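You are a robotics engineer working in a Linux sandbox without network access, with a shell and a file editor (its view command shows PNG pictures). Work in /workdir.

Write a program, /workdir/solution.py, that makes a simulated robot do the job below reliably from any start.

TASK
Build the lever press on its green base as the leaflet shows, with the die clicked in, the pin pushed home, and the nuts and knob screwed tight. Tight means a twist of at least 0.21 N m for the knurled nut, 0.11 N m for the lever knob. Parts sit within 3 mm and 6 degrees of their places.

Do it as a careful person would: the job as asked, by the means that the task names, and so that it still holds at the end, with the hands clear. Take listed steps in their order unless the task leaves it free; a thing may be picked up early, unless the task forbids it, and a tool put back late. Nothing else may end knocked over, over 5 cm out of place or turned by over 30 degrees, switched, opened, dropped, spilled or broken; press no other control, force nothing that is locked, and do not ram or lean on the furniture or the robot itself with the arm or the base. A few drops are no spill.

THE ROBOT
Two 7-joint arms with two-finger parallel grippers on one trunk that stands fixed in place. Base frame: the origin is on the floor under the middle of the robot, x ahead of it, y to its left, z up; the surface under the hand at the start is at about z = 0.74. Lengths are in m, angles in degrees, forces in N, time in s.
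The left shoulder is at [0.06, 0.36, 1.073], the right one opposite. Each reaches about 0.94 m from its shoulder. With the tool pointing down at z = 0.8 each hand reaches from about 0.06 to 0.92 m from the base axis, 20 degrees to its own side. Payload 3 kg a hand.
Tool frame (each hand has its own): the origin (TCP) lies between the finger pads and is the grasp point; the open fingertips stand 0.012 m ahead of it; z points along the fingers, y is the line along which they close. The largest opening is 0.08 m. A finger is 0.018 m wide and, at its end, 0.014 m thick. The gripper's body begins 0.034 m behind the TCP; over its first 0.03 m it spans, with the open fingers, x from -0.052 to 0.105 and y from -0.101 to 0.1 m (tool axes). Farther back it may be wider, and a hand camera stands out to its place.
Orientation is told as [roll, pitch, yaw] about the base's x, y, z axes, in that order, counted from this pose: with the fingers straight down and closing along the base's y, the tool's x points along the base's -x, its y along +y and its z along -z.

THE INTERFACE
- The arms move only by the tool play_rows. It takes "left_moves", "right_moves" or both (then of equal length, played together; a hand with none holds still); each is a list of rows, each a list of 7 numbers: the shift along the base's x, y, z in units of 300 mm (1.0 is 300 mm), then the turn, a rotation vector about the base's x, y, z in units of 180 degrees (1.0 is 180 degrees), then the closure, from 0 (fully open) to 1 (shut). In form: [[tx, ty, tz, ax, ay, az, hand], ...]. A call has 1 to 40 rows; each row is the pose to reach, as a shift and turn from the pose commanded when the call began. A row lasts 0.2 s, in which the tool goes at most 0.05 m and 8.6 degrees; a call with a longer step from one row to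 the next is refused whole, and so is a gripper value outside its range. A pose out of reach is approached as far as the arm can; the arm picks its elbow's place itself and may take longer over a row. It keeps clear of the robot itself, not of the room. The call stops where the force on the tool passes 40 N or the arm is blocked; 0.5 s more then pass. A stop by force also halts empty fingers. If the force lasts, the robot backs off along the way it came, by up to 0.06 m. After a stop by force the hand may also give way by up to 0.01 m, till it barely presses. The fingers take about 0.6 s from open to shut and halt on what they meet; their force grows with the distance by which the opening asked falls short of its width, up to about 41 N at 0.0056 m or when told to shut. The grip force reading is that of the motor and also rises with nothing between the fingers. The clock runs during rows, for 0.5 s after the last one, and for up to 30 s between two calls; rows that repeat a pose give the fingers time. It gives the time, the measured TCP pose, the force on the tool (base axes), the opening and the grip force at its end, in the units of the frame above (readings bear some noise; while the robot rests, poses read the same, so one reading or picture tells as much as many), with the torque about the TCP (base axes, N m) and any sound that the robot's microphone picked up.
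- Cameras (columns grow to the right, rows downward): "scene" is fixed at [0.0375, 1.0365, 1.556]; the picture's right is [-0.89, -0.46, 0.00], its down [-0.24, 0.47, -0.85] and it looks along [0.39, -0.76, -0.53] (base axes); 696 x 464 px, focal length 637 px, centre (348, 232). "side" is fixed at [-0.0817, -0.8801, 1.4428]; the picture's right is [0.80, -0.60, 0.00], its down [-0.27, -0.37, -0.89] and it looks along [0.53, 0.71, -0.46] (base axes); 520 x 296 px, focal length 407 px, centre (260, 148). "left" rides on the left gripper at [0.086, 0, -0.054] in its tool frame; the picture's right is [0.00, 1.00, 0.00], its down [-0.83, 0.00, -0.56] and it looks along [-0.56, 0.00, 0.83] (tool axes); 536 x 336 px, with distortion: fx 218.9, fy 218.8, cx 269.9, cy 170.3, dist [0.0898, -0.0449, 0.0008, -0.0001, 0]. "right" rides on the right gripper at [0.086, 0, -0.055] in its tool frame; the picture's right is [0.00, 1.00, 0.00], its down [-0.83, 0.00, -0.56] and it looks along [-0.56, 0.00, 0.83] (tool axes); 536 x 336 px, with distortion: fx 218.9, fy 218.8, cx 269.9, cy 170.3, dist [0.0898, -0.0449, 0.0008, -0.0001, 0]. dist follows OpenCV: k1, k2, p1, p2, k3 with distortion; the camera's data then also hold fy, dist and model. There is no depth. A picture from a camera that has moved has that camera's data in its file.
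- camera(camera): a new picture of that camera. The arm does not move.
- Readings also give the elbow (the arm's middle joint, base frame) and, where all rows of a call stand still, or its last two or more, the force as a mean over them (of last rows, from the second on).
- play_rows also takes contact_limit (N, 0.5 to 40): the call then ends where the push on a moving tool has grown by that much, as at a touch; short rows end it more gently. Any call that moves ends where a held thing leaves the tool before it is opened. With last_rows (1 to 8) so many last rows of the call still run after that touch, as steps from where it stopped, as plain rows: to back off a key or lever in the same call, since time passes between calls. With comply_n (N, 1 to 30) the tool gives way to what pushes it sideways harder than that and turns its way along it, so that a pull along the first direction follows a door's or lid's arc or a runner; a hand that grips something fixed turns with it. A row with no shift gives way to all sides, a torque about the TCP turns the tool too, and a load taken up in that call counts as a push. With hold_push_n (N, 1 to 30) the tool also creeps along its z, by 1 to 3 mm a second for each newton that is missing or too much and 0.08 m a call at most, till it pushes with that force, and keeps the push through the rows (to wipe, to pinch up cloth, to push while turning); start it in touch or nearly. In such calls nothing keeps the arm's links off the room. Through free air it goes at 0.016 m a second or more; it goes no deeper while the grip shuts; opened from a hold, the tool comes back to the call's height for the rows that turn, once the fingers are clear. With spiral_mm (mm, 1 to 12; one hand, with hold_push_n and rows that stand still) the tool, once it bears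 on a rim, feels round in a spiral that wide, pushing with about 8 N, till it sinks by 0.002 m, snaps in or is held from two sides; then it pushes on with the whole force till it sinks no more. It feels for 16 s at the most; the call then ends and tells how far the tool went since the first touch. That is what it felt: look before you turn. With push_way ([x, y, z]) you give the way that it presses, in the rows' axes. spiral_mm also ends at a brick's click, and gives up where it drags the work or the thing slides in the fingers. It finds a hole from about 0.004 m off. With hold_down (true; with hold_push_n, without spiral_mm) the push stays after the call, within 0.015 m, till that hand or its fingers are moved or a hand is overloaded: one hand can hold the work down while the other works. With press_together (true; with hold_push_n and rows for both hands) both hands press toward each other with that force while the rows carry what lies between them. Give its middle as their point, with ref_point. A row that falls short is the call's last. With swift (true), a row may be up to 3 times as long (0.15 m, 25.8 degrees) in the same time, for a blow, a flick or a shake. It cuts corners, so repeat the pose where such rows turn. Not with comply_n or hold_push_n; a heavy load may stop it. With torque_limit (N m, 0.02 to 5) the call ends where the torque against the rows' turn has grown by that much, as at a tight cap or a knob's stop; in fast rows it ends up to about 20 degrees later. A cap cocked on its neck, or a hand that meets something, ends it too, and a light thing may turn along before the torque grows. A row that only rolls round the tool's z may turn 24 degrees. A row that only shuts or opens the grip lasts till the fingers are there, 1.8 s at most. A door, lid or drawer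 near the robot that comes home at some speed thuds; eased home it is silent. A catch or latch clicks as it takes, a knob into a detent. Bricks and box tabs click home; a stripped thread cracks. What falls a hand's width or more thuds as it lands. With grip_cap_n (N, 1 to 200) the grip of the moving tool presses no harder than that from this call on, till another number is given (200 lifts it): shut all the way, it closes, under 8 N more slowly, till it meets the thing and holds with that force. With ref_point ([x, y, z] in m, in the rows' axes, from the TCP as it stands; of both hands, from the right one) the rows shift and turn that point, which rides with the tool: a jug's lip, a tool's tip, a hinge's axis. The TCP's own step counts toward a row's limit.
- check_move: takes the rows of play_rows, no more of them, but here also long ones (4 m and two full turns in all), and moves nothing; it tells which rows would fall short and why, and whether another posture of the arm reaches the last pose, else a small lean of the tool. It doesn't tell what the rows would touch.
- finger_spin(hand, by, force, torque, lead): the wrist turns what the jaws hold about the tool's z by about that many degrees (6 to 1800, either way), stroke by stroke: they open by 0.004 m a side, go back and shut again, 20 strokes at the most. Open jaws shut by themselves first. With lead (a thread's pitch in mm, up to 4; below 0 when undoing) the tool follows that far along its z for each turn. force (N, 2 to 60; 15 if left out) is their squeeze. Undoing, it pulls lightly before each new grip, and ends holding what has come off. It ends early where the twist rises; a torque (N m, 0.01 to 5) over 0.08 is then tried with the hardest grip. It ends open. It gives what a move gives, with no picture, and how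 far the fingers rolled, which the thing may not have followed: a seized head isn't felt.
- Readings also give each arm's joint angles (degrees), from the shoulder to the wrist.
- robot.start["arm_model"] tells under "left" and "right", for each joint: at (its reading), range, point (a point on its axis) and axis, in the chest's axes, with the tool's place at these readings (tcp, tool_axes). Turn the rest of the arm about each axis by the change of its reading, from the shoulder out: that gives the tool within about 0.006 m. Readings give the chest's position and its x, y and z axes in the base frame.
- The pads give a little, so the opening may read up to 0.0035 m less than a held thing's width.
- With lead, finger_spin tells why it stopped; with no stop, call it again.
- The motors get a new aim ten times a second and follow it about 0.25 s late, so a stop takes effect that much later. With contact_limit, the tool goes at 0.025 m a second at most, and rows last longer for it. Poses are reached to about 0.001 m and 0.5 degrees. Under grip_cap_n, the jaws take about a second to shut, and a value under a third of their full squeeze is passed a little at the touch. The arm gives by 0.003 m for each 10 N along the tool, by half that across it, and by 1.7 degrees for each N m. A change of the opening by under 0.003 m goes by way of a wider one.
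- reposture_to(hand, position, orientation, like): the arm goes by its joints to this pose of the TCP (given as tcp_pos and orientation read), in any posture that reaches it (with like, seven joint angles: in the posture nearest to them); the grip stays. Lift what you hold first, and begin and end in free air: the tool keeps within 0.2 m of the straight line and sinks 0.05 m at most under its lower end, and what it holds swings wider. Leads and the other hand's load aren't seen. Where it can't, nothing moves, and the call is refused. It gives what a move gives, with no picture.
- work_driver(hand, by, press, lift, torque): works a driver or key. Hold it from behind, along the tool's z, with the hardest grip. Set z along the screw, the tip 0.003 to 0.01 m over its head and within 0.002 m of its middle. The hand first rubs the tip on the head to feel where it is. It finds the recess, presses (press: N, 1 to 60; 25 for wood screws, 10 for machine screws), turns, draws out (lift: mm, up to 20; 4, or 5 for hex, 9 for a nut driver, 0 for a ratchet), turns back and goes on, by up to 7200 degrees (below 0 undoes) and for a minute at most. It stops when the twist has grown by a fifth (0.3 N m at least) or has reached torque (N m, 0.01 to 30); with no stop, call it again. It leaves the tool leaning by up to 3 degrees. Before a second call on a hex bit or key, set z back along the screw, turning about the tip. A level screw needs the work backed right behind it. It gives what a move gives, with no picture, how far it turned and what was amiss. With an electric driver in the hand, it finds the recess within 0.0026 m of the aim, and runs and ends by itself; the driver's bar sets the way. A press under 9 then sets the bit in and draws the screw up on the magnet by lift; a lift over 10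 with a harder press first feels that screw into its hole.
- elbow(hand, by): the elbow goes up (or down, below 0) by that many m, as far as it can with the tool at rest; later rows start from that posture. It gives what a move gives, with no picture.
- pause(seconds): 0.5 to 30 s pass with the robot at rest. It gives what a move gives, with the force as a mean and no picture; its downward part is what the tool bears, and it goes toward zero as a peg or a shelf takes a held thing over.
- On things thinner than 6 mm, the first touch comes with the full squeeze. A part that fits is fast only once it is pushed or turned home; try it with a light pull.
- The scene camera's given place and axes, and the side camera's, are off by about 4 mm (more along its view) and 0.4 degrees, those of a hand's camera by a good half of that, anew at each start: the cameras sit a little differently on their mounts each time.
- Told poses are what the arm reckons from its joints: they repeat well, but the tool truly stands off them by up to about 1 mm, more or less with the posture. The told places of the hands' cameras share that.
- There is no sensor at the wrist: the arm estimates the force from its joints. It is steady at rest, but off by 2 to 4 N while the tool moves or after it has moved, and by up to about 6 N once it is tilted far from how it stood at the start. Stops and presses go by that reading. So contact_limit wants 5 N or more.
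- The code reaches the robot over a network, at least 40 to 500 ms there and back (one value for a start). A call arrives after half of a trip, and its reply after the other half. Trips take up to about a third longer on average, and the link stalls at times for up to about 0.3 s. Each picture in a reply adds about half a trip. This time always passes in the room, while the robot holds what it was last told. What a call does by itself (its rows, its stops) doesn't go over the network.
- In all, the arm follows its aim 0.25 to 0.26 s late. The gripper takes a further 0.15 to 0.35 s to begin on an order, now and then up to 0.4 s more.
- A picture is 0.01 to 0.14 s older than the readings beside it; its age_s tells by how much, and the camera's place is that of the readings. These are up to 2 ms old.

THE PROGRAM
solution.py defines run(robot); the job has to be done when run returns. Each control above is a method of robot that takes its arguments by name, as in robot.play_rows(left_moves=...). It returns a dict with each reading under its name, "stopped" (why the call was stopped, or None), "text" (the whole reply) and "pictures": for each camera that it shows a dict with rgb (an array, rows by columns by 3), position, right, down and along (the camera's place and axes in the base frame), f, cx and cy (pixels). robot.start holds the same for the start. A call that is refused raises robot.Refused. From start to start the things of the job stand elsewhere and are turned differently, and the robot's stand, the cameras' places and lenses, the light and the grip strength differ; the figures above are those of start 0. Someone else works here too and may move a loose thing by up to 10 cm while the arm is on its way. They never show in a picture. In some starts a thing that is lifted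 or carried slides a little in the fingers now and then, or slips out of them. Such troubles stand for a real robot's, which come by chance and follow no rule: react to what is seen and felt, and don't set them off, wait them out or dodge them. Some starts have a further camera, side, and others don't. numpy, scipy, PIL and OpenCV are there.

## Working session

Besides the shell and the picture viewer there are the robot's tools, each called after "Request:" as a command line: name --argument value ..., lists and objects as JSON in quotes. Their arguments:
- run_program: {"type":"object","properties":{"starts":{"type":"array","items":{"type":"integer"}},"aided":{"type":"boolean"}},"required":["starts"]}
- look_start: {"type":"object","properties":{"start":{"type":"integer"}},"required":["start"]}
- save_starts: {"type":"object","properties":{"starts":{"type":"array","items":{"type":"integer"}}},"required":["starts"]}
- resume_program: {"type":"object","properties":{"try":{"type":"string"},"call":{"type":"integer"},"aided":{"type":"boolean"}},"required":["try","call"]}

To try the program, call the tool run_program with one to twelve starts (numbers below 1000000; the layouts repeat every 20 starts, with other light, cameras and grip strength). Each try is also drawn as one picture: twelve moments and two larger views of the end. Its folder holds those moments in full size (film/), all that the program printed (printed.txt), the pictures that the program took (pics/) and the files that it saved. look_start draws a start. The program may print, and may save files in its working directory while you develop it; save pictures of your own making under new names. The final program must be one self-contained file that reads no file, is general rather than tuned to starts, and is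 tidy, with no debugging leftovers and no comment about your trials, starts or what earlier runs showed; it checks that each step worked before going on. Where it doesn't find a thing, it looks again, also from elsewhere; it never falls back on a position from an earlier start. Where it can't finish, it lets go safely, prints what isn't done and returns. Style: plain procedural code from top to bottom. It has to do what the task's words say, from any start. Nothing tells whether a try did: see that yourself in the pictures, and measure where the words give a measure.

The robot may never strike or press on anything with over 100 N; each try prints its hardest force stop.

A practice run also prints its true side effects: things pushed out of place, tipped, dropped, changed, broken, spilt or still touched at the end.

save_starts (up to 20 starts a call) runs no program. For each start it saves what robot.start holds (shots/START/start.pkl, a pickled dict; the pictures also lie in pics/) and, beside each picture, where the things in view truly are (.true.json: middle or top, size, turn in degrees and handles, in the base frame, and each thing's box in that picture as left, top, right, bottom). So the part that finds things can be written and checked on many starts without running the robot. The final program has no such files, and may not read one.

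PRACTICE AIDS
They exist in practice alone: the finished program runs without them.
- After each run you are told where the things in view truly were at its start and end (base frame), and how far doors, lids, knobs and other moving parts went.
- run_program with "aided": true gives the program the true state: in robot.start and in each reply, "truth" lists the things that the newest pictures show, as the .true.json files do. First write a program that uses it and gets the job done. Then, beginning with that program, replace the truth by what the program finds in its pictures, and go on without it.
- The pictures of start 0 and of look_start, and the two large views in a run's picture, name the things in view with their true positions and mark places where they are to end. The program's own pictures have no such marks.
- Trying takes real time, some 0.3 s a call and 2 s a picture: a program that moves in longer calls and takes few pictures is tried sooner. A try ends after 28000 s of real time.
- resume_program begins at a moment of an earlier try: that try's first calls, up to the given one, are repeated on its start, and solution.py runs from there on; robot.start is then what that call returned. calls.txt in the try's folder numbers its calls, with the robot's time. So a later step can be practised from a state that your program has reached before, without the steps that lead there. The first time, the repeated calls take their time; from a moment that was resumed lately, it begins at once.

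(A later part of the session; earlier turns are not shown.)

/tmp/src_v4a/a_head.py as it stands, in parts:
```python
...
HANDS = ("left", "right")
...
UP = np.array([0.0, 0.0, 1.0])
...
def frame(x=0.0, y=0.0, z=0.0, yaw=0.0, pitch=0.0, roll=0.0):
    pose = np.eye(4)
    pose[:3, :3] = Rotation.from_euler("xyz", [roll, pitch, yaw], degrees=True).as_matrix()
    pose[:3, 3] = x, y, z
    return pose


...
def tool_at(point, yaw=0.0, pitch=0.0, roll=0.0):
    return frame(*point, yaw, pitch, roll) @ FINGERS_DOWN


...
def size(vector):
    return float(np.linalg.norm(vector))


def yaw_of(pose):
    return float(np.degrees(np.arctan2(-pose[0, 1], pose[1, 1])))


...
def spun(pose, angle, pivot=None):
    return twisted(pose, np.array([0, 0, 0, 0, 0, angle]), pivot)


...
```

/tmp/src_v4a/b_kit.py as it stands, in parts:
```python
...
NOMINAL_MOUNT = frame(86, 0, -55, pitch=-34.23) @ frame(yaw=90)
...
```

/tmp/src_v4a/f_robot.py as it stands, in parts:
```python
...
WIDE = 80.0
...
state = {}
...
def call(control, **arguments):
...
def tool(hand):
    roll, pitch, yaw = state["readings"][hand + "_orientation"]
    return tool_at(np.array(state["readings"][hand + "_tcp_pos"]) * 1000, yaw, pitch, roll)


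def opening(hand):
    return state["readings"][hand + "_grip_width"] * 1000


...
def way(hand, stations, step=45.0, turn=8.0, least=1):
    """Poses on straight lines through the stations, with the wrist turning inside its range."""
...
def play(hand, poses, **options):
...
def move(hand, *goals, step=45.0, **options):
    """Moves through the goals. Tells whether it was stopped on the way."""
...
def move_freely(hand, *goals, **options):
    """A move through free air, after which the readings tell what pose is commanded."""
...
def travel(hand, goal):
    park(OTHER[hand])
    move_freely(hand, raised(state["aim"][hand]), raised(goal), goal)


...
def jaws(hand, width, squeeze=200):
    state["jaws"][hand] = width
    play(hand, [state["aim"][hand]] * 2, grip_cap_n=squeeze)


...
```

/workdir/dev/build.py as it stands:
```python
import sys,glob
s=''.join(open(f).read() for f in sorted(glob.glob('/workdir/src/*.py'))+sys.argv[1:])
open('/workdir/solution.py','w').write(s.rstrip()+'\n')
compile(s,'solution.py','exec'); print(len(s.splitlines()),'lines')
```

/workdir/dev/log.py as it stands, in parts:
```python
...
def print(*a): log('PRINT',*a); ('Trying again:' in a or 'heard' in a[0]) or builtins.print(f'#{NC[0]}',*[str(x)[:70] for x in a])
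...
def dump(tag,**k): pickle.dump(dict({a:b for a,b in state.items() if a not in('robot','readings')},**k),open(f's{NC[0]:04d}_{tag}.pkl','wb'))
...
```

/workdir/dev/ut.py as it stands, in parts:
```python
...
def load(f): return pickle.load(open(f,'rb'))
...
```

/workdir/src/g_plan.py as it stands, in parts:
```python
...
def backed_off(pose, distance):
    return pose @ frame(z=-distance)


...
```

```bash
cd /workdir && cat src/c_vision.py src/d_calib.py src/e_find.py
```

```text
# ---------------------------------------------------------------- pictures

def project(view, points):
    local = (np.asarray(points, float) - view["pose"][:3, 3]) @ view["pose"][:3, :3]
    depth = np.maximum(local[..., 2], 1e-3)
    x, y = local[..., 0] / depth, local[..., 1] / depth
    k1, k2, p1, p2, k3 = view["dist"]
    r2 = np.minimum(x * x + y * y, 2.5)
    radial = 1 + r2 * (k1 + r2 * (k2 + r2 * k3)) + 2 * np.clip(p1 * y + p2 * x, -0.1, 0.1)
    return np.stack([x * radial + p2 * r2, y * radial + p1 * r2], -1) * view["focal"] + view["centre"]


def finger_mask(view, opening):
    """1 where the picture shows the room, 0 on the fingers and along its border."""
    mask = np.zeros(view["rgb"].shape[:2], np.uint8)
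    mask[1:-1, 1:-1] = 1
    for side, piece in itertools.product((1, -1), FINGER):
        corners = apply(view["tool"], (piece["corners"] + [0, opening / 2, 0]) * [1, side, 1])
        cv2.fillConvexPoly(mask, cv2.convexHull(project(view, corners).round().astype(np.int32)), 0)
    return cv2.erode(mask, np.ones((5, 5), np.uint8)).astype(np.float32)


def make_view(picture, tcp, opening, mount):
    """A hand camera's picture with its pose and its edge map."""
    axes = np.column_stack([picture["right"], picture["down"], picture["along"]])
    tool = frame(*tcp)
    tool[:3, :3] = Rotation.from_matrix(axes).as_matrix() @ NOMINAL_MOUNT[:3, :3].T
    rgb = cv2.GaussianBlur(np.asarray(picture["rgb"], np.float32), (0, 0), 0.6)
    tones = cv2.transform(rgb, np.array([[0.33, 0.34, 0.33], [1.2, -1.2, 0], [-0.7, -0.7, 1.4]]))
    light = cv2.GaussianBlur(tones[..., 0], (0, 0), 6) + 25
    gx = cv2.Scharr(tones, -1, 1, 0) / 32 / light[..., None]
    gy = cv2.Scharr(tones, -1, 0, 1) / 32 / light[..., None]
    xx, yy, xy = (gx * gx).sum(2), (gy * gy).sum(2), (gx * gy).sum(2)
    floor = max(0.03 ** 2, 3 * float(np.median(xx + yy)))
    view = {"tool": tool, "pose": tool @ mount, "rgb": rgb, "tones": tones, "light": light,
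            "slopes": np.dstack([xx - yy, 2 * xy]) / (xx + yy + floor)[..., None],
            "focal": np.array([picture["f"], picture.get("fy", picture["f"])]),
            "centre": np.array([picture["cx"], picture["cy"]]) - 0.5,
            "dist": picture.get("dist", np.zeros(5)), "opening": opening}
    view["mask"] = view["unexplained"] = finger_mask(view, opening)
    return view


def sample(image, pixels, method=cv2.INTER_LINEAR):
    grid = np.clip(pixels, -9, 9999).astype(np.float32)
    if grid.ndim == 2:
        return cv2.remap(image, grid[None], None, method)[0]
    return cv2.remap(image, grid, None, method)


def hidden(shape, points, eye):
    """Which points the shape's solids hide from the eye (all in the shape's frame)."""
    rays = eye - points
    rays /= np.linalg.norm(rays, axis=1, keepdims=True)
    covered = np.zeros(len(points), bool)
    for piece in shape:
        if "planes" in piece:
            height = points @ piece["planes"][:, :3].T + piece["planes"][:, 3] + 0.05
            rate = rays @ piece["planes"][:, :3].T + 1e-12
            enter = np.where(rate < 0, -height / rate, 0).max(1)
            leave = np.where(rate > 0, -height / rate, 1e9).min(1)
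            covered |= np.maximum(enter, 0) < leave
    return covered


def outline(view, shape, pose, others=()):
    """The edges of a shape that a view shows: points, their normals in the picture, weights."""
    eye = apply(inv(pose), view["pose"][:3, 3])
    edges = np.vstack([piece["edges"] for piece in shape])
    sight = eye - edges[:, :3]
    front_a, front_b = (sight * edges[:, 6:9]).sum(1) > 0, (sight * edges[:, 9:12]).sum(1) > 0
    weights = np.where(front_a != front_b, 1.0, edges[:, 12] * front_a)
    edges, weights = edges[weights > 0], weights[weights > 0]
    points = apply(pose, edges[:, :3])
    keep = ~hidden(shape, edges[:, :3], eye)
    for other, place in others:
        keep &= ~hidden(other, apply(inv(place), points), apply(inv(place), view["pose"][:3, 3]))
    pixels = project(view, points)
    along = (project(view, points + 0.01 * edges[:, 3:6] @ pose[:3, :3].T) - pixels) * 100
    length = np.linalg.norm(along, axis=1) + 1e-9
    keep &= sample(view["mask"], pixels) > 0.99
    return points[keep], (along[:, ::-1] * [1, -1] / length[:, None])[keep], (weights * length)[keep]


def agreement(view, pixels, normals):
    """How well the picture's edges run as expected at these pixels, from -1 to 1."""
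    doubled = np.c_[normals[:, 0] ** 2 - normals[:, 1] ** 2, 2 * normals[:, 0] * normals[:, 1]]
    return (sample(view["slopes"], pixels) * doubled).sum(-1)


def edge_offsets(view, pixels, normals, reach):
    """How far along its normal each pixel lies from the likeliest edge, and that edge's strength."""
    steps = np.arange(-reach - 0.75, reach + 0.76, 0.25)
    lines = pixels[:, None] + steps[:, None] * normals[:, None]
    beside = normals[:, None, ::-1] * [0.8, -0.8]
    profile = sum(sample(view["tones"], lines + k * beside, cv2.INTER_CUBIC) for k in (-1, 0, 1)) / 3
    slope = np.linalg.norm(profile[:, 4:] - profile[:, :-4], axis=2)
    slope /= sample(view["light"], pixels)[:, None] + 1
    before, here, after, steps = slope[:, :-2], slope[:, 1:-1], slope[:, 2:], steps[3:-3]
    merit = here * (here >= before) * (here > after) * np.exp(-0.7 * (steps / reach) ** 2)
    best = np.arange(len(pixels)), merit.argmax(1)
    bend = np.minimum(before[best] - 2 * here[best] + after[best], -1e-9)
    offsets = steps[best[1]] + np.clip(0.125 * (before[best] - after[best]) / bend, -0.2, 0.2)
    return offsets, (merit[best] > 0) * here[best] ** 2 / (here[best] ** 2 + 0.05 ** 2)


def shift_grid(reach, step, axes=((1, 0, 0), (0, 1, 0))):
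    ticks = np.arange(-reach, reach + 1e-6, step)
    grid = np.array(list(itertools.product(ticks, repeat=len(axes))))
    return grid[np.linalg.norm(grid, axis=1) <= reach * 1.05] @ np.array(axes, float)


def search(views, shape, poses, shifts=np.zeros((1, 3)), others=()):
    """The best of the poses, each tried with all shifts, and its edge score."""
    best = poses[0], -1.0
    for pose in poses:
        total, weight = np.zeros(len(shifts)), 10.0
        for view in views:
            points, normals, weights = outline(view, shape, pose, others)
            if len(points):
                pixels = project(view, points)
                rates = np.stack([project(view, points + axis) - pixels for axis in np.eye(3)])
                total += agreement(view, pixels + np.tensordot(shifts, rates, 1), normals) @ weights
                weight += weights.sum()
        if total.max() / weight > best[1]:
            best = shifted(pose, shifts[total.argmax()]), total.max() / weight
    return best


def refine(views, shape, pose, freedoms, others=(), reaches=(3, 2, 1.5, 1.5), pivot=None):
    """Fits the pose to the edges. Each freedom is a twist about as large as it is uncertain."""
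    start, freedoms = pose, np.asarray(freedoms, float)
    pivot = pose[:3, 3] if pivot is None else pivot
    amounts = np.zeros(len(freedoms))
    for reach in reaches:
        rows = []
        for view in views:
            points, normals, weights = outline(view, shape, pose, others)
            if len(points):
                pixels = project(view, points)
                offsets, strength = edge_offsets(view, pixels, normals, reach)
                moves = [f[:3] + np.cross(np.radians(f[3:]), points - pivot) for f in freedoms]
                rates = [((project(view, points + m / 100) - pixels) * normals).sum(1) * 100 for m in moves]
                rows.append(np.column_stack(rates + [offsets, weights * strength]))
        if not rows:
            break
        rows = np.vstack(rows)
        rates, offsets, step = rows[:, :-2], rows[:, -2], np.zeros(len(freedoms))
        for scale in (reach, reach / 2, reach / 3, reach / 3):
            trust = rows[:, -1] / (1 + ((offsets - rates @ step) / scale) ** 2) ** 2
            step = np.linalg.solve((rates.T * trust) @ rates + np.eye(len(step)),
                                   (rates.T * trust) @ offsets - amounts)
        amounts += step
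        pose = twisted(start, amounts @ freedoms, pivot)
    return search(views, shape, [pose], others=others)


def freedom(x=0.0, y=0.0, z=0.0, roll=0.0, pitch=0.0, yaw=0.0, axes=np.eye(4)):
    twists = np.diag([x, y, z, roll, pitch, yaw]) @ np.kron(np.eye(2), axes[:3, :3].T)
    return twists[twists.any(1)]


# ---------------------------------------------------------------- calibration

def finger_marks(opening):
    lines = [(np.array(line) + [0, opening / 2, 0]) * [1, side, 1] for line in FINGER_LINES for side in (1, -1)]
    return [mark(line, [1, 0, 0], 0.5) for line in lines]


def mount_from_fingers(views):
    """The camera's place on the hand, told by where its pictures show the fingers."""
    marks = finger_marks(views[0]["opening"])
    views = [dict(view, pose=NOMINAL_MOUNT, mask=np.ones_like(view["mask"])) for view in views]
    pose = search(views, marks, [np.eye(4)], shift_grid(7, 0.7, np.eye(3)))[0]
    pose = refine(views, marks, pose, freedom(3, 3, 3, yaw=0.5, axes=NOMINAL_MOUNT))[0]
    return inv(pose) @ NOMINAL_MOUNT


def calibrate(views, mount, base):
    """Fits the camera's place on the hand and the base's pose to the fingers and the base in the views."""
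    marks = finger_marks(views[0]["opening"])

    def unpack(x):
        return twisted(mount, x[:6]), twisted(base, np.r_[x[6:9], 0, 0, x[9]]), x[10:].reshape(-1, 3)

    def scenes(x):
        camera, place, sags = unpack(x)
        for view, sag in zip(views, sags):
            yield dict(view, pose=camera, mask=np.ones_like(view["mask"])), marks, ()
            yield dict(view, pose=inv(place) @ shifted(view["tool"], sag) @ camera), PLATE, [(PILLARS, np.eye(4))]

    def residuals(x):
        errors = [((project(view, points) - pixels) * normals).sum(1) * weights
                  for (view, _, _), (points, pixels, normals, weights) in zip(scenes(x), found)]
        return np.concatenate(errors + [twist_between(NOMINAL_MOUNT, unpack(x)[0]) * np.repeat([0.03, 0.5], 3),
                                        x[10:] * 0.3])

    x = np.zeros(10 + 3 * len(views))
    for reach in (3, 2, 1.5):
        found = []
        for view, shape, others in scenes(x):
            points, normals, weights = outline(view, shape, np.eye(4), others)
            pixels = project(view, points)
            offsets, strength = edge_offsets(view, pixels, normals, reach)
            found.append((points, pixels + normals * offsets[:, None], normals, 0.07 * np.sqrt(weights * strength)))
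        x = least_squares(residuals, x, loss="cauchy", f_scale=0.035 * reach, max_nfev=8).x
    return unpack(x)[:2]


# ---------------------------------------------------------------- finding things

CELL = 2.0


def colour_map(view, colour):
    """For each pixel, how much it looks like the colour when compared with the wood round it."""
    if colour not in view:
        small = cv2.resize(view["rgb"], None, fx=0.25, fy=0.25, interpolation=cv2.INTER_AREA)
        warmth = np.log((small[..., 0] + 8) / (small[..., 2] + 8))
        typical = cv2.medianBlur(small.astype(np.uint8), 13).astype(np.float32)
        wooden = (np.abs(small - typical).max(2) < 14) * (0.002 + rise(warmth, 0.2, 0.6) + rise(small[..., 0], 225, 250))
        wood = cv2.GaussianBlur(np.dstack([small * wooden[..., None], wooden]) + 1e-6, (0, 0), 4)
        wood = cv2.resize(wood[..., :3] / wood[..., 3:], view["rgb"].shape[1::-1])
        ratio = np.log((view["rgb"] + 8) / (wood + 8)).astype(np.float32)
        light, red, blue = ratio.mean(2), ratio[..., 0] - ratio[..., 1], ratio[..., 2] - ratio[..., 1]
        paled = blue / np.maximum(np.log((wood[..., 1] + 8) / (wood[..., 2] + 8)), 0.12)
        view.update(steel=rise(paled, 0.12, 0.4) * rise(red, -0.5, -0.35) * rise(light, -1.1, -0.7) * rise(red, 0.2, 0),
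                    brass=np.maximum(rise(blue, -0.1, -0.3), 0.5 * rise(light, 0.2, 0.4)) * rise(red, 0.5, 0.3),
                    black=rise(light, -0.35, -0.7) * rise(red, -0.55, -0.4) * rise(red, 0.3, 0.1),
                    red=rise(red, 0.2, 0.45), blue=rise(paled, 0.5, 1.1) * rise(red, -0.1, -0.3),
                    green=rise(red, -0.3, -0.45) * rise(paled, 1.3, 0.9),
                    paper=np.log((view["rgb"][..., 2] + 8) / (view["rgb"][..., 0] + 8)))
    return view[colour].astype(np.float32)


def silhouette(size_px, shape, to_pixels):
    image = np.zeros(size_px, np.float32)
    for piece in shape:
        if piece.get("colour") and "corners" in piece:
            cv2.fillConvexPoly(image, cv2.convexHull((to_pixels(piece["corners"]) * 16).astype(np.int32)), 1, shift=4)
    return image


def cover_of(view, shape, pose, margin):
    """1 on the pixels that the shape covers."""
    cover = silhouette(view["mask"].shape, [dict(piece, colour=True) for piece in shape],
                       lambda corners: project(view, apply(pose, corners)))
    return cv2.dilate(cover, np.ones((2 * margin + 1,) * 2))


def colour_score(views, shape, pose):
    """How much of the shape has its own colour in the views."""
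    total, area = 0.0, 1e-6
    for view, piece in itertools.product(views, shape):
        if piece.get("colour") and in_sight(view, pose[:3, 3]):
            inside = silhouette(view["mask"].shape, [piece], lambda corners: project(view, apply(pose, corners)))
            total += (inside * view["unexplained"] * colour_map(view, piece["colour"])).sum()
            area += (inside * view["unexplained"]).sum()
    return total / area


def in_sight(view, point):
    return sample(view["mask"], project(view, [point]))[0] > 0.99


def best_views(views, point, count=4):
    showing = [view for view in views if in_sight(view, point)]
    return sorted(showing, key=lambda view: size(view["pose"][:3, 3] - point))[:count]


def bench_map(views, colour, places):
    """A colour's likeness at the places, averaged over the views with the nearer ones counting more."""
    total, weight = np.zeros(places.shape[:-1]), 1e-6
    for view in views:
        pixels = project(view, places)
        share = sample(view["unexplained"], pixels) * (300 / np.linalg.norm(places - view["pose"][:3, 3], axis=-1)) ** 4
        total, weight = total + share * sample(colour_map(view, colour), pixels), weight + share
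    return (total / weight).astype(np.float32)


def stands_round(kind, pose):
    return kind in ROUND and abs(pose[2, 2]) > 0.99


def visible_shape(kind, pose):
    return UPRIGHT_PUNCH if kind == "punch" and stands_round(kind, pose) else SHAPES[kind]


def doubtful_turns(kind, pose):
    """The turns about the upright between which a patch of colour does not decide."""
    if stands_round(kind, pose):
        return [0]
    if np.ptp(apply(pose, corners_of(SHAPES[kind]))[:, :2], axis=0).max() < 45:
        return range(0, 360, 12)
    return [turn + flip for turn in range(-9, 10, 3) for flip in (0, 180)]


def resting(kind, pitch, roll, lean=0.0):
    """The part turned so, with its long side along x, its middle over the origin and its lowest point at z = 0."""
    corners, pose = corners_of(SHAPES[kind]), frame(pitch=pitch, roll=roll)
    length, width, _ = np.ptp(apply(pose, corners), axis=0)
    pose = frame(pitch=lean) @ frame(yaw=90 * (width > length and kind not in ROUND)) @ pose
    lowest = apply(pose, corners)[:, 2].min() if pitch or roll or lean else 0
    return shifted(pose, -np.r_[middle_of(SHAPES[kind], pose)[:2], lowest])


def find(views, kind, rest, corner, far_corner, count):
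    """The likeliest poses of a thing that lies as in `rest` somewhere between the corners, with scores."""
    shape, turns = visible_shape(kind, rest), doubtful_turns(kind, rest)
    xs, ys = (np.arange(low, high, CELL) for low, high in zip(corner, far_corner))
    layers = []
    for colour in sorted({piece["colour"] for piece in shape if piece.get("colour")}):
        pieces = [piece for piece in shape if piece.get("colour") == colour]
        heights = apply(rest, pieces[0]["corners"])[:, 2]
        places = np.stack(np.meshgrid(xs, ys, 0.35 * heights.min() + 0.65 * heights.max()), -1)[:, :, 0]
        layers.append((pieces, bench_map(views, colour, places)))
    half = int(np.linalg.norm(apply(rest, corners_of(shape))[:, :2], axis=1).max() / CELL) + 8
    yaws = np.arange(0, 360 if len(turns) > 1 else 1, 6)
    merits = np.zeros((len(yaws), len(ys), len(xs)), np.float32)
    for (k, yaw), (pieces, layer) in itertools.product(enumerate(yaws), layers):
        inside = silhouette((2 * half + 1,) * 2, pieces,
                            lambda corners: apply(frame(yaw=yaw) @ rest, corners)[:, :2] / CELL + half)
        beside = cv2.dilate(inside, np.ones((13, 13))) - cv2.dilate(inside, np.ones((5, 5)))
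        merits[k] += cv2.filter2D(layer, -1, inside / inside.sum() - beside / beside.sum()) / len(layers)
    found = []
    while len(found) < count and merits.max() > 0.1:
        k, row, column = np.unravel_index(merits.argmax(), merits.shape)
        merits[:, max(0, row - half // 2):row + half // 2, max(0, column - half // 2):column + half // 2] = 0
        poses = [frame(xs[column], ys[row], 0, yaws[k] + turn) @ rest for turn in turns]
        near = best_views(views, middle_of(shape, poses[0]))
        pose = search(near, shape, poses, shift_grid(6 + half / 2, 1.2))[0]
        pose, score = refine(near, shape, pose, freedom(2, 2, yaw=2 * (len(turns) > 1)))
        found.append((score * rise(colour_score(near, shape, pose), -0.3, 0.4), pose))
    return found


def find_leaflet(views, base):
    """The middle of the leaflet's foot, where the wood behind the base gives way to paper, or None."""
    xs, ys = np.arange(55, 340, CELL), np.arange(-400, 400, CELL)
    paper = bench_map(views, "paper", apply(base, np.stack(np.meshgrid(xs, ys, 0.0), -1)[:, :, 0]))
    steps = np.clip(paper[:, 4:] - paper[:, :-4], -0.4, 0.4) * (paper[:, 4:] != 0)
    best = 0.1, None
    for yaw in np.arange(-25, 25.1, 0.5):
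        line = np.zeros((209, 101), np.float32)
        line[np.arange(209), np.round(50 - np.tan(np.radians(yaw)) * np.arange(-104, 105)).astype(int)] = 1 / 209
        _, merit, _, (column, row) = cv2.minMaxLoc(cv2.filter2D(steps, -1, line, borderType=cv2.BORDER_CONSTANT))
        if merit > best[0]:
            best = merit, base @ frame(xs[column + 2], ys[row], 0, yaw)
    return best[1]
```

```bash
cd /workdir && python dev/build.py >/dev/null && diff <(sed -n '/^def push_home/,/^def turn_about/p;/^def drive_home/,/^def fit/p' runs/027_start73/solution.py) <(sed -n '/^def push_home/,/^def turn_about/p;/^def drive_home/,/^def fit/p' solution.py); grep -n '"pin"' runs/027_start73/solution.py | cut -c1-170; sed -n '94,104p;128,134p' runs/027_start73/log.txt | sed -E 's/  +/ /g' | cut -c1-210
```

```text
3c3,4
<     touches = [short_of_place(step, 17) @ GRIPS["pin"][0][0] @ frame(yaw=yaw) for yaw in (0, 180)]
---
>     beside = apply(short_of_place(step, 19), (0, 0, 7)) + UP * 6
>     touches = [tool_at(beside, yaw_of(state["base"]) + yaw) for yaw in (90, -90)]
18c19
<     load = state["load"]
---
>     hand = state["load"]["hand"]
21c22
<         screw_tight(load["hand"], step.kind, shifted(target, -UP * step.release))
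---
>         screw_tight(hand, step.kind, shifted(target, -UP * step.release))
26,28d26
<     if step.kind == "pin":
<         level = state["aim"][load["hand"]] @ load["held"] @ inv(load["held"] @ PIN_ROLL)
<         move(load["hand"], level, contact_limit=12)
204:    "pin": [solid(np.vstack([circle(8, y, 0, 7, 6)[:, [0, 2, 1]] for y in (-9.8, 9.8)]), "brass"),
223:    "pin": [(0, 0, 0), (0, 90, 1)],
233:    "pin": [(tool_at((0, -2, 13), 90), 16)],
247:            Step("pin", frame(34, -24, 114.3), 33, 0, "bridge"),
249:FASTENED = ("die", "nut", "pin", "knob")
1438:    return state["base"][:3, 1] if step.kind == "pin" else -UP
1461:    return STEPS[:index], [(like, 0.0) for like in likenesses(kind, pose @ PIN_ROLL if kind == "pin" else pose)]
1500:        plan = first_in_reach(ways, 20 if kind == "pin" else 12)
1592:    touches = [short_of_place(step, 17) @ GRIPS["pin"][0][0] @ frame(yaw=yaw) for yaw in (0, 180)]
1668:    if step.kind == "pin":
1672:    if step.kind == "pin":
1683:        views += look_from(hand, [facing(middle_of(shape, place), 180, yaw, pitch + 25 * (kind == "pin"))])
1736:    step = next(step for step in STEPS if step.kind == "pin")
1737:    state["things"] = [thing for thing in state["things"] if thing["kind"] != "pin"]
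#420 held pin [0. 0. 0. 0. 0.] near [ 0. -0. 0. 0.] scores 0.85 0.85 w 14.6 (array([0.5, 0.6, 0. ]), 90)
#420 way 23 z [30, 34, 108, 136, 143, 152] 0.3 s
#423 play l 2 {'contact_limit': 15} t 3088.2 [ 35.4 -62.2 135. ] [-11.8, 0.1, -90.0] F [-0.4, 0.5, 1.1] Mz 0.19 w 14.6 33.1
#424 held pin [0. 0. 0. 0. 0.] near [-0. 0. 0. 0.] scores 0.79 0.81 w 14.6 (array([-0.2, -0.3, -0.8]), 90)
#425 lineup [-0.7 0.1 0.5 -0. -0. -0.1] 0.45
#426 play l 20 {'contact_limit': 6} t 3095.5 [ 34.8 -32.6 127.1] [-12.3, 0.0, -90.0] F [1.4, 0.1, 0.3] Mz -0.21 w 14.6 33.2
#427 play l 6 {'contact_limit': 6} t 3097.7 [ 35. -25.1 127.1] [-12.3, 0.0, -90.0] F [1.0, -0.2, 1.1] Mz -0.2 w 14.6 33.1
#428 play l 3 {'contact_limit': 12} t 3099.3 [ 33.3 -25.4 127.7] [-0.2, -0.3, -90.1] F [0.4, 0.6, -0.1] Mz -0.11 w 14.6 33.1
#433 play r 2 {'contact_limit': 10} t 3113.7 [ 34.3 -50.8 127.4] [0.1, 0.1, 89.9] F [0.3, -0.7, -1.2] Mz -0.03 w 2.0 0.1
#434 play r 13 {'contact_limit': 7} t 3117.1 [ 34.3 -42.7 127.6] [0.1, 0.1, 89.9] F [0.2, -0.7, -0.6] Mz 0.14 w 2.0 0.2 stopped in row 13 (right hand): the force on the tool changed by as much as was asked; the
#439 CHECK pin 0.0 home 0.54 [-0.1 0.2 -0.2 0. 0. -0.2] raised 0.37 [-0.2 -2.6 -0.1] [[34.0, -7.0, 122.0, 98.0, 92]]
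#580 TWIST 60 mean 0.30 p85 0.37 F 18.7 []
#597 idle -60 mean 0.04 p85 0.12 F 0.1
#619 TWIST 60 mean 0.27 p85 0.31 F 19.1 []
#625 CHECK knob 0.0 home 0.58 [ 0. 0.3 -0. 0. 0. 0. ] raised 0.64 [-0.5 1.5 2.1] []
#628 play r 2 {'contact_limit': 10} t 3433.4 [ 34.5 -50.6 126.9] [0.0, -0.1, 90.3] F [1.5, -1.9, -0.5] Mz 0.03 w 2.0 0.0
#629 play r 13 {'contact_limit': 7} t 3436.8 [ 34.8 -42.7 127.5] [0.1, 0.1, 90.2] F [-0.7, -1.7, -2.0] Mz -0.04 w 2.0 0.2 stopped in row 13 (right hand): the force on the tool changed by as much as was asked; t
#633 CHECK pin 0.0 home 0.52 [-0.6 -0.7 -0.2 0. 0. 0. ] raised 0.35 [-0.9 -2.9 0.1] [[33.0, -7.0, 122.0, 13.0, 93]]
```

```bash
cd /workdir; grep -E "^#[0-9]+ base|PLAN (nut|lever)|CHECK nut" runs/029_start107/log.txt | sed -E 's/  +/ /g' | cut -c1-170; grep torque_limit runs/029_start107/log.txt | sed -E 's/  +/ /g; s/\{.*\} t [0-9.]+//' | cut -c1-130 | sed -n '8,9p;17,18p'; sed -n '1055,1063p' runs/029_start107/calls.txt | cut -c1-120; ls runs/026_start97 runs/025_start97 | grep -v "^v0"; cat runs/026_start97/printed.txt | head -20
```

```text
#76 base [494.3 -59.9 739.4] -0.1 leaflet [200.9 -32.3 0. 5.9 0. ]
#338 PLAN nut right final cost 0.6 pick [ 51.2 -304.9 17. 26. 180. ] put [ 0.1 48. 126. 79.9 180. ] gripcost 0.0 0.6 s [-21. -8. -2. 128. -0. 60. -43.]
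#699 CHECK nut 0.0 home 0.80 [ 0.2 -0.5 0.6 0. 0. 0. ] raised 0.78 [-1.3 -0.4 2.2] []
#701 PLAN nut left final cost 1.1 pick [ -42.2 -179.5 17. -52. 180. ] put [ -0.1 -48. 126. -82.1 180. ] gripcost 0.0 0.4 s [-21. -8. -2. 128. -0. 60. -43.]
#1061 CHECK nut 0.0 home 0.78 [ 0.2 -0.2 0.7 0. 0. 0. ] raised 0.76 [-1.4 -0.2 2.1] []
#1080 PLAN lever right final cost 11.9 pick [-165.3 -334.6 13.5 -9.5 180. ] put [ 1. -0. 128.5 179.9 180. ] gripcost 0.0 0.2 s [ 15. -10. -37. 128. -7. 60. -38.]
#398 play r 12  [ 1.3 47.3 120.4] [0.0, 0.3, -16.8] F [4.3, 1.4, -0.5] Mz -0.03 w 27.4 21.9
#403 play r 12  [ 0.1 47.5 119.7] [-0.1, 0.2, -16.6] F [3.9, 2.5, -0.5] Mz 0.01 w 26.9 22.5
#760 play l 12  [ 0.6 -48.1 120. ] [0.2, -0.3, 167.9] F [3.0, -6.1, 1.9] Mz 0.1 w 27.4 22.1
#765 play l 12  [ 0.3 -48. 120.3] [0.1, -0.1, 167.7] F [-0.8, -4.8, 0.0] Mz 0.03 w 26.9 22.0
1055 1662.7 s play_rows
1056 1664.4 s play_rows
1057 1665.7 s play_rows
1058 1667.4 s play_rows
1059 1667.8 s check_move
1060 1672.8 s play_rows
1061 1673.2 s camera
1062 1675.4 s check_move
1063 1680.4 s play_rows
runs/025_start97:
D.pkl
calls.txt
film
film.png
pics
printed.txt
solution.py

runs/026_start97:
D.pkl
calls.txt
film
film.png
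pics
printed.txt
solution.py
fast8 [186.0, 185.0, 185.0]
fast20 [185.0, 184.0, 182.0]
slow3 [186.0, 185.0, 184.0]
slow1 [185.0, 183.0, 182.0]
step3x3 [186.0, 184.0, 183.0]
step6x3 [185.0, 185.0, 184.0]
x+2 [186.0, 185.0, 185.0]
y+3 [187.0, 186.0, 185.0]
low4 [185.0, 184.0, 184.0]
high3 [187.0, 186.0, 185.0]
```

```bash
cd /workdir && cat > dev/wedge.py <<'E'
import pickle
def run(robot):
    state.update({"robot": robot, "readings": dict(robot.start), "heard": "", "bench": 739.4, "load": None, 'things':[],
                  "last seen": {}, "jaws": dict.fromkeys(HANDS, WIDE), "mount": dict.fromkeys(HANDS, NOMINAL_MOUNT)})
    call('pause',seconds=0.5)
    state["aim"] = {hand: tool(hand) for hand in HANDS}
    A=np.array((494.5,-108.0,739.4+102)); hand='left'; width=27.4
    def at(y,d=0): return tool_at(A+UP*18,y)@frame(-d)
    state['jaws'][hand]=width+5.5
    travel(hand,backed_off(at(-93),70)); move_freely(hand,at(-93),step=10)
    def nut():
        T=[t for t in robot.camera(camera=hand).get('truth',[]) if t['name'].endswith('nut') and size(np.array(t['centre'])[:2]*1000-A[:2])<10]
        return (T[0]['yaw'],T[0]['centre'],T[0]['tilt']) if T else None
    D=[]
    def rec(tag,d,r): D.append((tag,d,yaw_of(tool(hand)),opening(hand),r[hand+'_moment'][2],*r[hand+'_ft_force'],*(tool(hand)[:3,3]-A),r[hand+'_gripper_force']))
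    print('start',nut())
    for d in (0,12,14,15.5,17):
        jaws(hand,width+5.5); move_freely(hand,at(-159,d))
        for y in range(-159,-86,4): rec(0,d,play(hand,[at(y,d)]))
        jaws(hand,0)
        for y in range(-87,-160,-2):
            r=play(hand,[at(y,d)]); rec(1,d,r)
            if r['stopped']: print(r['stopped']); break
        M=np.array(D); I=M[(M[:,0]==0)&(M[:,1]==d)]; T=M[(M[:,0]==1)&(M[:,1]==d)]
        tw=lambda X: X[:,4]+(X[:,8]*X[:,6]-X[:,9]*X[:,5])/1000
        print(d,nut(),'twist mean %.2f'%(tw(T).mean()-tw(I).mean()),'open %.1f..%.1f'%(T[:,3].min(),T[:,3].max()),'F %.0f..%.0f'%(np.hypot(T[:,5],T[:,6]).min(),np.hypot(T[:,5],T[:,6]).max()),state['heard'])
    pickle.dump(D,open('D.pkl','wb'))
    jaws(hand,width+5.5); move_freely(hand,backed_off(state['aim'][hand],70))
E
python dev/build.py dev/wedge.py
```

```text
1807 lines
```

Request:
resume_program --try "029_start107" --call 1061 --aided true

```text
start 107: the program ran to its end; ended at 1916 s after 209 calls; force stops 0; side effects: none; picture: runs/030_start107/film.png
truly, at the start (base frame, m): spring seat middle [0.57, -0.034, 0.744], turned 3.0 degrees; return spring middle [0.293, 0.254, 0.757], turned 18.0 degrees; rubber buffer middle [0.377, -0.165, 0.746], turned -93.0 degrees; thick washer middle [0.396, -0.227, 0.76], turned -91.0 degrees; spring seat middle [0.625, 0.083, 0.744], turned 54.0 degrees; return spring middle [0.33, 0.126, 0.757], turned -66.0 degrees; rubber buffer middle [0.53, 0.208, 0.746], turned 81.0 degrees; thick washer middle [0.396, -0.277, 0.76], turned -91.0 degrees; slide bar middle [0.501, 0.099, 0.747], turned 124.0 degrees; punch middle [0.391, -0.004, 0.78], turned -104.0 degrees; press bridge middle [0.578, -0.26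, 0.765], turned 15.0 degrees; press lever middle [0.343, -0.397, 0.75], turned 80.0 degrees; pivot pin middle [0.334, -0.026, 0.747], turned -114.0 degrees; nest die middle [0.387, 0.159, 0.75], turned -137.0 degrees; knurled nut middle [0.547, -0.365, 0.748], turned 3.0 degrees; knurled nut middle [0.453, -0.241, 0.748], turned 108.0 degrees
truly, at the end (base frame, m): spring seat middle [0.495, -0.108, 0.758], turned 54.0 degrees; return spring middle [0.494, -0.108, 0.779], turned 5.0 degrees; rubber buffer middle [0.495, -0.108, 0.816], turned -57.0 degrees; thick washer middle [0.494, -0.012, 0.839], turned -79.0 degrees; spring seat middle [0.495, -0.012, 0.758], turned 21.0 degrees; return spring middle [0.494, -0.012, 0.779], turned -73.0 degrees; thick washer middle [0.494, -0.108, 0.839], turned -103.0 degrees; slide bar middle [0.495, -0.06, 0.803], turned 90.0 degrees; punch middle [0.495, -0.061, 0.82], turned -109.0 degrees; press bridge middle [0.509, -0.06, 0.848], turned -90.0 degrees; press lever middle [0.343, -0.397, 0.75], turned 80.0 degrees; pivot pin middle [0.334, -0.026, 0.747], turned -114.0 degrees; nest die middle [0.495, -0.06, 0.758], turned -84.0 degrees; knurled nut middle [0.495, -0.012, 0.85], turned 2.0 degrees; knurled nut middle [0.495, -0.108, 0.85], turned 9.0 degrees; lever knob middle [0.306, -0.228, 0.757], turned 100.0 degrees
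start (10.0, [0.495, -0.108, 0.85], 0)
0 (9.0, [0.495, -0.108, 0.85], 0) twist mean 0.11 open 26.2..27.6 F 0..6 
stopped in row 1 (left hand): the held thing left the tool; the commanded pose is now the measured one
12 (9.0, [0.495, -0.108, 0.85], 0) twist mean 0.06 open 0.0..25.1 F 1..21 
stopped in row 1 (left hand): the held thing left the tool; the commanded pose is now the measured one
14 (9.0, [0.495, -0.108, 0.85], 0) twist mean -0.01 open 0.0..23.7 F 2..4 
stopped in row 1 (left hand): the held thing left the tool; the commanded pose is now the measured one
15.5 (9.0, [0.495, -0.108, 0.85], 0) twist mean 0.06 open 0.0..23.2 F 2..19 
17 (9.0, [0.495, -0.108, 0.85], 0) twist mean 0.11 open 0.0..0.0 F 8..19
```

```bash
cd /workdir; python - <<'E'
import pickle,numpy as np
np.set_printoptions(precision=2,suppress=True,linewidth=200)
M=np.array(pickle.load(open('runs/030_start107/D.pkl','rb')))
for d in (12,14,15.5):
    T=M[(M[:,0]==1)&(M[:,1]==d)]
    print(d,len(T)); print(np.c_[T[:,2:5],np.hypot(T[:,5],T[:,6]),np.hypot(T[:,8],T[:,9]),T[:,11]][-9:])
E
```

```text
12 8
[[ -86.7    25.1     0.04    3.41   12.56   22.1 ]
 [ -88.8    24.8     0.01    5.53   13.02   22.1 ]
 [ -90.6    24.6     0.06    3.92   13.51   22.5 ]
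 [ -92.6    24.6     0.24    7.34   14.1    22.2 ]
 [ -95.5    17.7    -0.02   17.26   19.37   21.6 ]
 [ -97.29   16.3     0.04   18.66   19.5    22.  ]
 [ -99.09   15.9     0.06   20.52   19.76   21.9 ]
 [-101.2     0.      0.05    1.2    22.9    16.3 ]]
14 3
[[-86.9   23.7    0.11   1.89  14.69  22.  ]
 [-88.8   23.7    0.05   4.1   15.16  21.7 ]
 [-91.49   0.    -0.07   2.51  23.    16.9 ]]
15.5 3
[[-86.9   23.2    0.12   1.9   15.21  21.8 ]
 [-89.4    0.     0.05  18.71  22.9   17.4 ]
 [-89.3    0.     0.11   1.92  23.04  16.9 ]]
```

```bash
cd /workdir && python - <<'E'
s=open('dev/wedge.py').read()
i=s.index("    for d in (0,12"); j=s.index("    pickle.dump")
s=s[:i]+'''    tw=lambda X: X[:,4]+(X[:,8]*X[:,6]-X[:,9]*X[:,5])/1000
    for k in range(5):
        jaws(hand,width+5.5)
        for y in range(-177,-68,6): rec(-1,0,play(hand,way(hand,[state['aim'][hand],at(y)])))
        for y in range(-69,-178,-6): rec(0,0,play(hand,[at(y)]))
        move_freely(hand,at(-69)); jaws(hand,0)
        for y in range(-69,-178,-2): rec(1,0,play(hand,[at(y)]))
        print(nut())
    for w,N in ((14,20),(13,28),(8,28)):
        jaws(hand,width+5.5); state['aim'][hand]=tool(hand); move_freely(hand,at(-87,25)); jaws(hand,w)
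        for y in range(12): rec(0,w,play(hand,[at(-87,25)]))
        r=play(hand,[at(-87,25)]*12,hold_push_n=N,push_way=list(at(-87)[:3,0])); rec(1,w,r)
        for y in range(36):
            p=spun(state['aim'][hand],-2,A)
            r=play(hand,[p],hold_push_n=N,push_way=list(p[:3,0])); rec(1,w,r)
            if r['stopped']: print(r['stopped']); break
        M=np.array(D); I=M[(M[:,0]==0)&(M[:,1]==w)]; T=M[(M[:,0]==1)&(M[:,1]==w)]
        print(w,N,nut(),'twist mean %.2f'%(tw(T).mean()-tw(I).mean()),'open %.1f..%.1f'%(T[:,3].min(),T[:,3].max()),'F %.0f..%.0f'%(np.hypot(T[:,5],T[:,6]).min(),np.hypot(T[:,5],T[:,6]).max()),state['heard'])
'''+s[j:]
s=s.replace("jaws(hand,width+5.5); move_freely(hand,backed_off(state['aim'][hand],70))","jaws(hand,width+5.5); move(hand,backed_off(state['aim'][hand],70))")
open('dev/wedge.py','w').write(s)
E
python dev/build.py dev/wedge.py
```

```text
1815 lines
```

Request:
resume_program --try "029_start107" --call 1061 --aided true

```text
start 107: the program crashed; ended at 2301 s after 547 calls; force stops 0; side effects: none; picture: runs/031_start107/film.png
truly, at the start (base frame, m): spring seat middle [0.57, -0.034, 0.744], turned 3.0 degrees; return spring middle [0.293, 0.254, 0.757], turned 18.0 degrees; rubber buffer middle [0.377, -0.165, 0.746], turned -93.0 degrees; thick washer middle [0.396, -0.227, 0.76], turned -91.0 degrees; spring seat middle [0.625, 0.083, 0.744], turned 54.0 degrees; return spring middle [0.33, 0.126, 0.757], turned -66.0 degrees; rubber buffer middle [0.53, 0.208, 0.746], turned 81.0 degrees; thick washer middle [0.396, -0.277, 0.76], turned -91.0 degrees; slide bar middle [0.501, 0.099, 0.747], turned 124.0 degrees; punch middle [0.391, -0.004, 0.78], turned -104.0 degrees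; press bridge middle [0.578, -0.26, 0.765], turned 15.0 degrees; press lever middle [0.343, -0.397, 0.75], turned 80.0 degrees; pivot pin middle [0.334, -0.026, 0.747], turned -114.0 degrees; nest die middle [0.387, 0.159, 0.75], turned -137.0 degrees; knurled nut middle [0.547, -0.365, 0.748], turned 3.0 degrees; knurled nut middle [0.453, -0.241, 0.748], turned 108.0 degrees
truly, at the end (base frame, m): spring seat middle [0.495, -0.108, 0.758], turned 54.0 degrees; return spring middle [0.494, -0.108, 0.779], turned 5.0 degrees; rubber buffer middle [0.495, -0.108, 0.816], turned -57.0 degrees; thick washer middle [0.494, -0.012, 0.839], turned -79.0 degrees; spring seat middle [0.495, -0.012, 0.758], turned 21.0 degrees; return spring middle [0.494, -0.012, 0.779], turned -73.0 degrees; thick washer middle [0.494, -0.108, 0.839], turned -103.0 degrees; slide bar middle [0.495, -0.06, 0.803], turned 90.0 degrees; punch middle [0.495, -0.061, 0.82], turned -109.0 degrees; press bridge middle [0.509, -0.06, 0.848], turned -90.0 degrees; press lever middle [0.343, -0.397, 0.75], turned 80.0 degrees; pivot pin middle [0.334, -0.026, 0.747], turned -114.0 degrees; nest die middle [0.495, -0.06, 0.758], turned -84.0 degrees; knurled nut middle [0.495, -0.012, 0.85], turned 2.0 degrees; knurled nut middle [0.495, -0.108, 0.85], turned 5.0 degrees; lever knob middle [0.306, -0.228, 0.757], turned 100.0 degrees
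start (10.0, [0.495, -0.108, 0.85], 0)
(9.0, [0.495, -0.108, 0.85], 0)
(8.0, [0.495, -0.108, 0.85], 0)
(7.0, [0.495, -0.108, 0.85], 0)
(6.0, [0.495, -0.108, 0.85], 0)
(5.0, [0.495, -0.108, 0.85], 0)
14 20 (5.0, [0.495, -0.108, 0.85], 0) twist mean 0.12 open 15.9..20.5 F 18..36 
Traceback (most recent call last):
  File "solution.py", line 1805, in run
    jaws(hand,width+5.5); state['aim'][hand]=tool(hand); move_freely(hand,at(-87,25)); jaws(hand,w)
                                                         ~~~~~~~~~~~^^^^^^^^^^^^^^^^^
  File "solution.py", line 730, in move_freely
    raise Mishap(f"the {hand} hand fell short of its goal")
<run_path>.Mishap: the left hand fell short of its goal
```

```bash
cd /workdir; python - <<'E'
s=open('dev/wedge.py').read()
i=s.index("    for w,N in"); j=s.index("    pickle.dump")
s=s[:i]+'''    pickle.dump(D,open('D.pkl','wb')); out=[]
    for k in range(16):
        jaws(hand,width+5.5); move_freely(hand,at(-177)); jaws(hand,0)
        for y0 in (-177,-141,-105): play(hand,[at(y) for y in range(y0,y0+36)]); n=nut()[0] if y0==-177 else n
        out.append(nut()[0])
        if not 0<out[-1]<40: break
    print('loosen',out)
    E=[]
    for k in range(4):
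        jaws(hand,width+5.5); move_freely(hand,at(-69)); jaws(hand,0)
        for y in range(-69,-178,-2):
            r=play(hand,[at(y)]); n=nut()[0] if y%6==3 or -5<n<50 else n
            E.append((k,y,n,np.mean([play(hand,[at(y)])[hand+'_moment'][2] for _ in range(10)]) if 10<n<46 else r[hand+'_moment'][2]))
            if len(E)>6 and 0<n<30 and E[-6][2]-n<2: break
        else: continue
        break
    print([(n,round(m,2)) for k,y,n,m in E if n<46][-30:])
'''+s[j:]
s=s.replace("for k in range(5):","for k in range(4):")
open('dev/wedge.py','w').write(s)
E
python dev/build.py dev/wedge.py
```

```text
1822 lines
```

Request:
resume_program --try "029_start107" --call 1061 --aided true

```text
start 107: the program ran to its end; ended at 2598 s after 745 calls; force stops 0; side effects: none; picture: runs/032_start107/film.png
truly, at the start (base frame, m): spring seat middle [0.57, -0.034, 0.744], turned 3.0 degrees; return spring middle [0.293, 0.254, 0.757], turned 18.0 degrees; rubber buffer middle [0.377, -0.165, 0.746], turned -93.0 degrees; thick washer middle [0.396, -0.227, 0.76], turned -91.0 degrees; spring seat middle [0.625, 0.083, 0.744], turned 54.0 degrees; return spring middle [0.33, 0.126, 0.757], turned -66.0 degrees; rubber buffer middle [0.53, 0.208, 0.746], turned 81.0 degrees; thick washer middle [0.396, -0.277, 0.76], turned -91.0 degrees; slide bar middle [0.501, 0.099, 0.747], turned 124.0 degrees; punch middle [0.391, -0.004, 0.78], turned -104.0 degrees; press bridge middle [0.578, -0.26, 0.765], turned 15.0 degrees; press lever middle [0.343, -0.397, 0.75], turned 80.0 degrees; pivot pin middle [0.334, -0.026, 0.747], turned -114.0 degrees; nest die middle [0.387, 0.159, 0.75], turned -137.0 degrees; knurled nut middle [0.547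, -0.365, 0.748], turned 3.0 degrees; knurled nut middle [0.453, -0.241, 0.748], turned 108.0 degrees
truly, at the end (base frame, m): spring seat middle [0.495, -0.108, 0.758], turned 54.0 degrees; return spring middle [0.494, -0.108, 0.779], turned 5.0 degrees; rubber buffer middle [0.495, -0.108, 0.816], turned -57.0 degrees; thick washer middle [0.494, -0.012, 0.839], turned -79.0 degrees; spring seat middle [0.495, -0.012, 0.758], turned 21.0 degrees; return spring middle [0.494, -0.012, 0.779], turned -73.0 degrees; thick washer middle [0.494, -0.108, 0.839], turned -103.0 degrees; slide bar middle [0.495, -0.06, 0.803], turned 90.0 degrees; punch middle [0.495, -0.061, 0.82], turned -109.0 degrees; press bridge middle [0.509, -0.06, 0.848], turned -90.0 degrees; press lever middle [0.343, -0.397, 0.75], turned 80.0 degrees; pivot pin middle [0.334, -0.026, 0.747], turned -114.0 degrees; nest die middle [0.495, -0.06, 0.758], turned -84.0 degrees; knurled nut middle [0.495, -0.012, 0.85], turned 3.0 degrees; knurled nut middle [0.495, -0.108, 0.85], turned 17.0 degrees; lever knob middle [0.306, -0.228, 0.757], turned 100.0 degrees
start (10.0, [0.495, -0.108, 0.85], 0)
(9.0, [0.495, -0.108, 0.85], 0)
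(8.0, [0.495, -0.108, 0.85], 0)
(7.0, [0.495, -0.108, 0.85], 0)
(6.0, [0.495, -0.108, 0.85], 0)
loosen [9.0, 11.0, 15.0, 19.0, 109.0]
[(45.0, np.float64(0.18)), (43.0, np.float64(0.12)), (41.0, np.float64(0.08)), (39.0, np.float64(0.01)), (37.0, np.float64(0.0)), (35.0, np.float64(0.07)), (33.0, np.float64(0.01)), (32.0, np.float64(0.11)), (29.0, np.float64(0.17)), (28.0, np.float64(0.11)), (26.0, np.float64(0.1)), (24.0, np.float64(0.09)), (23.0, np.float64(0.13)), (21.0, np.float64(0.19)), (19.0, np.float64(0.2)), (19.0, np.float64(0.21)), (18.0, np.float64(0.16)), (17.0, np.float64(0.19)), (17.0, np.float64(0.17)), (17.0, np.float64(0.19)), (17.0, np.float64(0.15)), (17.0, np.float64(0.09))]
```

```bash
cd /workdir; python - <<'E'
import pickle,numpy as np
np.set_printoptions(precision=2,suppress=True,linewidth=200)
M=np.array(pickle.load(open('runs/032_start107/D.pkl','rb')))
# segments in time order
seg=np.split(M,np.nonzero(np.diff(M[:,0]))[0]+1)
print([(int(s[0,0]),round(float(s[:,4].mean()),2),round(float(s[:,4].std()),2)) for s in seg])
idle=M[M[:,0]<1][:,4].mean(); print('idle',idle,M[M[:,0]==-1][:,4].mean(),M[M[:,0]==0][:,4].mean())
T=M[(M[:,0]==1)&(M[:,2]<-75)]
ph=((-T[:,2])%36//3).astype(int)
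print(np.array([[T[ph==k][:,4].mean()-idle,T[ph==k][:,3].mean(),T[ph==k][:,11].mean(),(ph==k).sum()] for k in range(12)]).T)
E
```

```text
[(-1, 0.06, 0.07), (0, 0.05, 0.06), (1, 0.18, 0.11), (-1, 0.05, 0.07), (0, 0.03, 0.06), (1, 0.18, 0.14), (-1, 0.07, 0.05), (0, 0.07, 0.05), (1, 0.18, 0.12), (-1, 0.07, 0.07), (0, 0.07, 0.07), (1, 0.19, 0.13)]
idle 0.060131578947368425 0.06473684210526316 0.05552631578947368
[[ 0.2   0.17  0.14  0.11  0.11  0.03  0.02 -0.01  0.02  0.13  0.29  0.27]
 [27.12 27.38 27.51 27.57 27.45 27.34 27.02 26.84 26.51 26.45 26.64 26.92]
 [21.98 22.14 21.91 21.94 21.94 21.86 21.99 22.   22.11 21.96 22.06 21.81]
 [16.   12.   23.   13.   17.   19.   19.   17.   18.   18.   24.    8.  ]]
```

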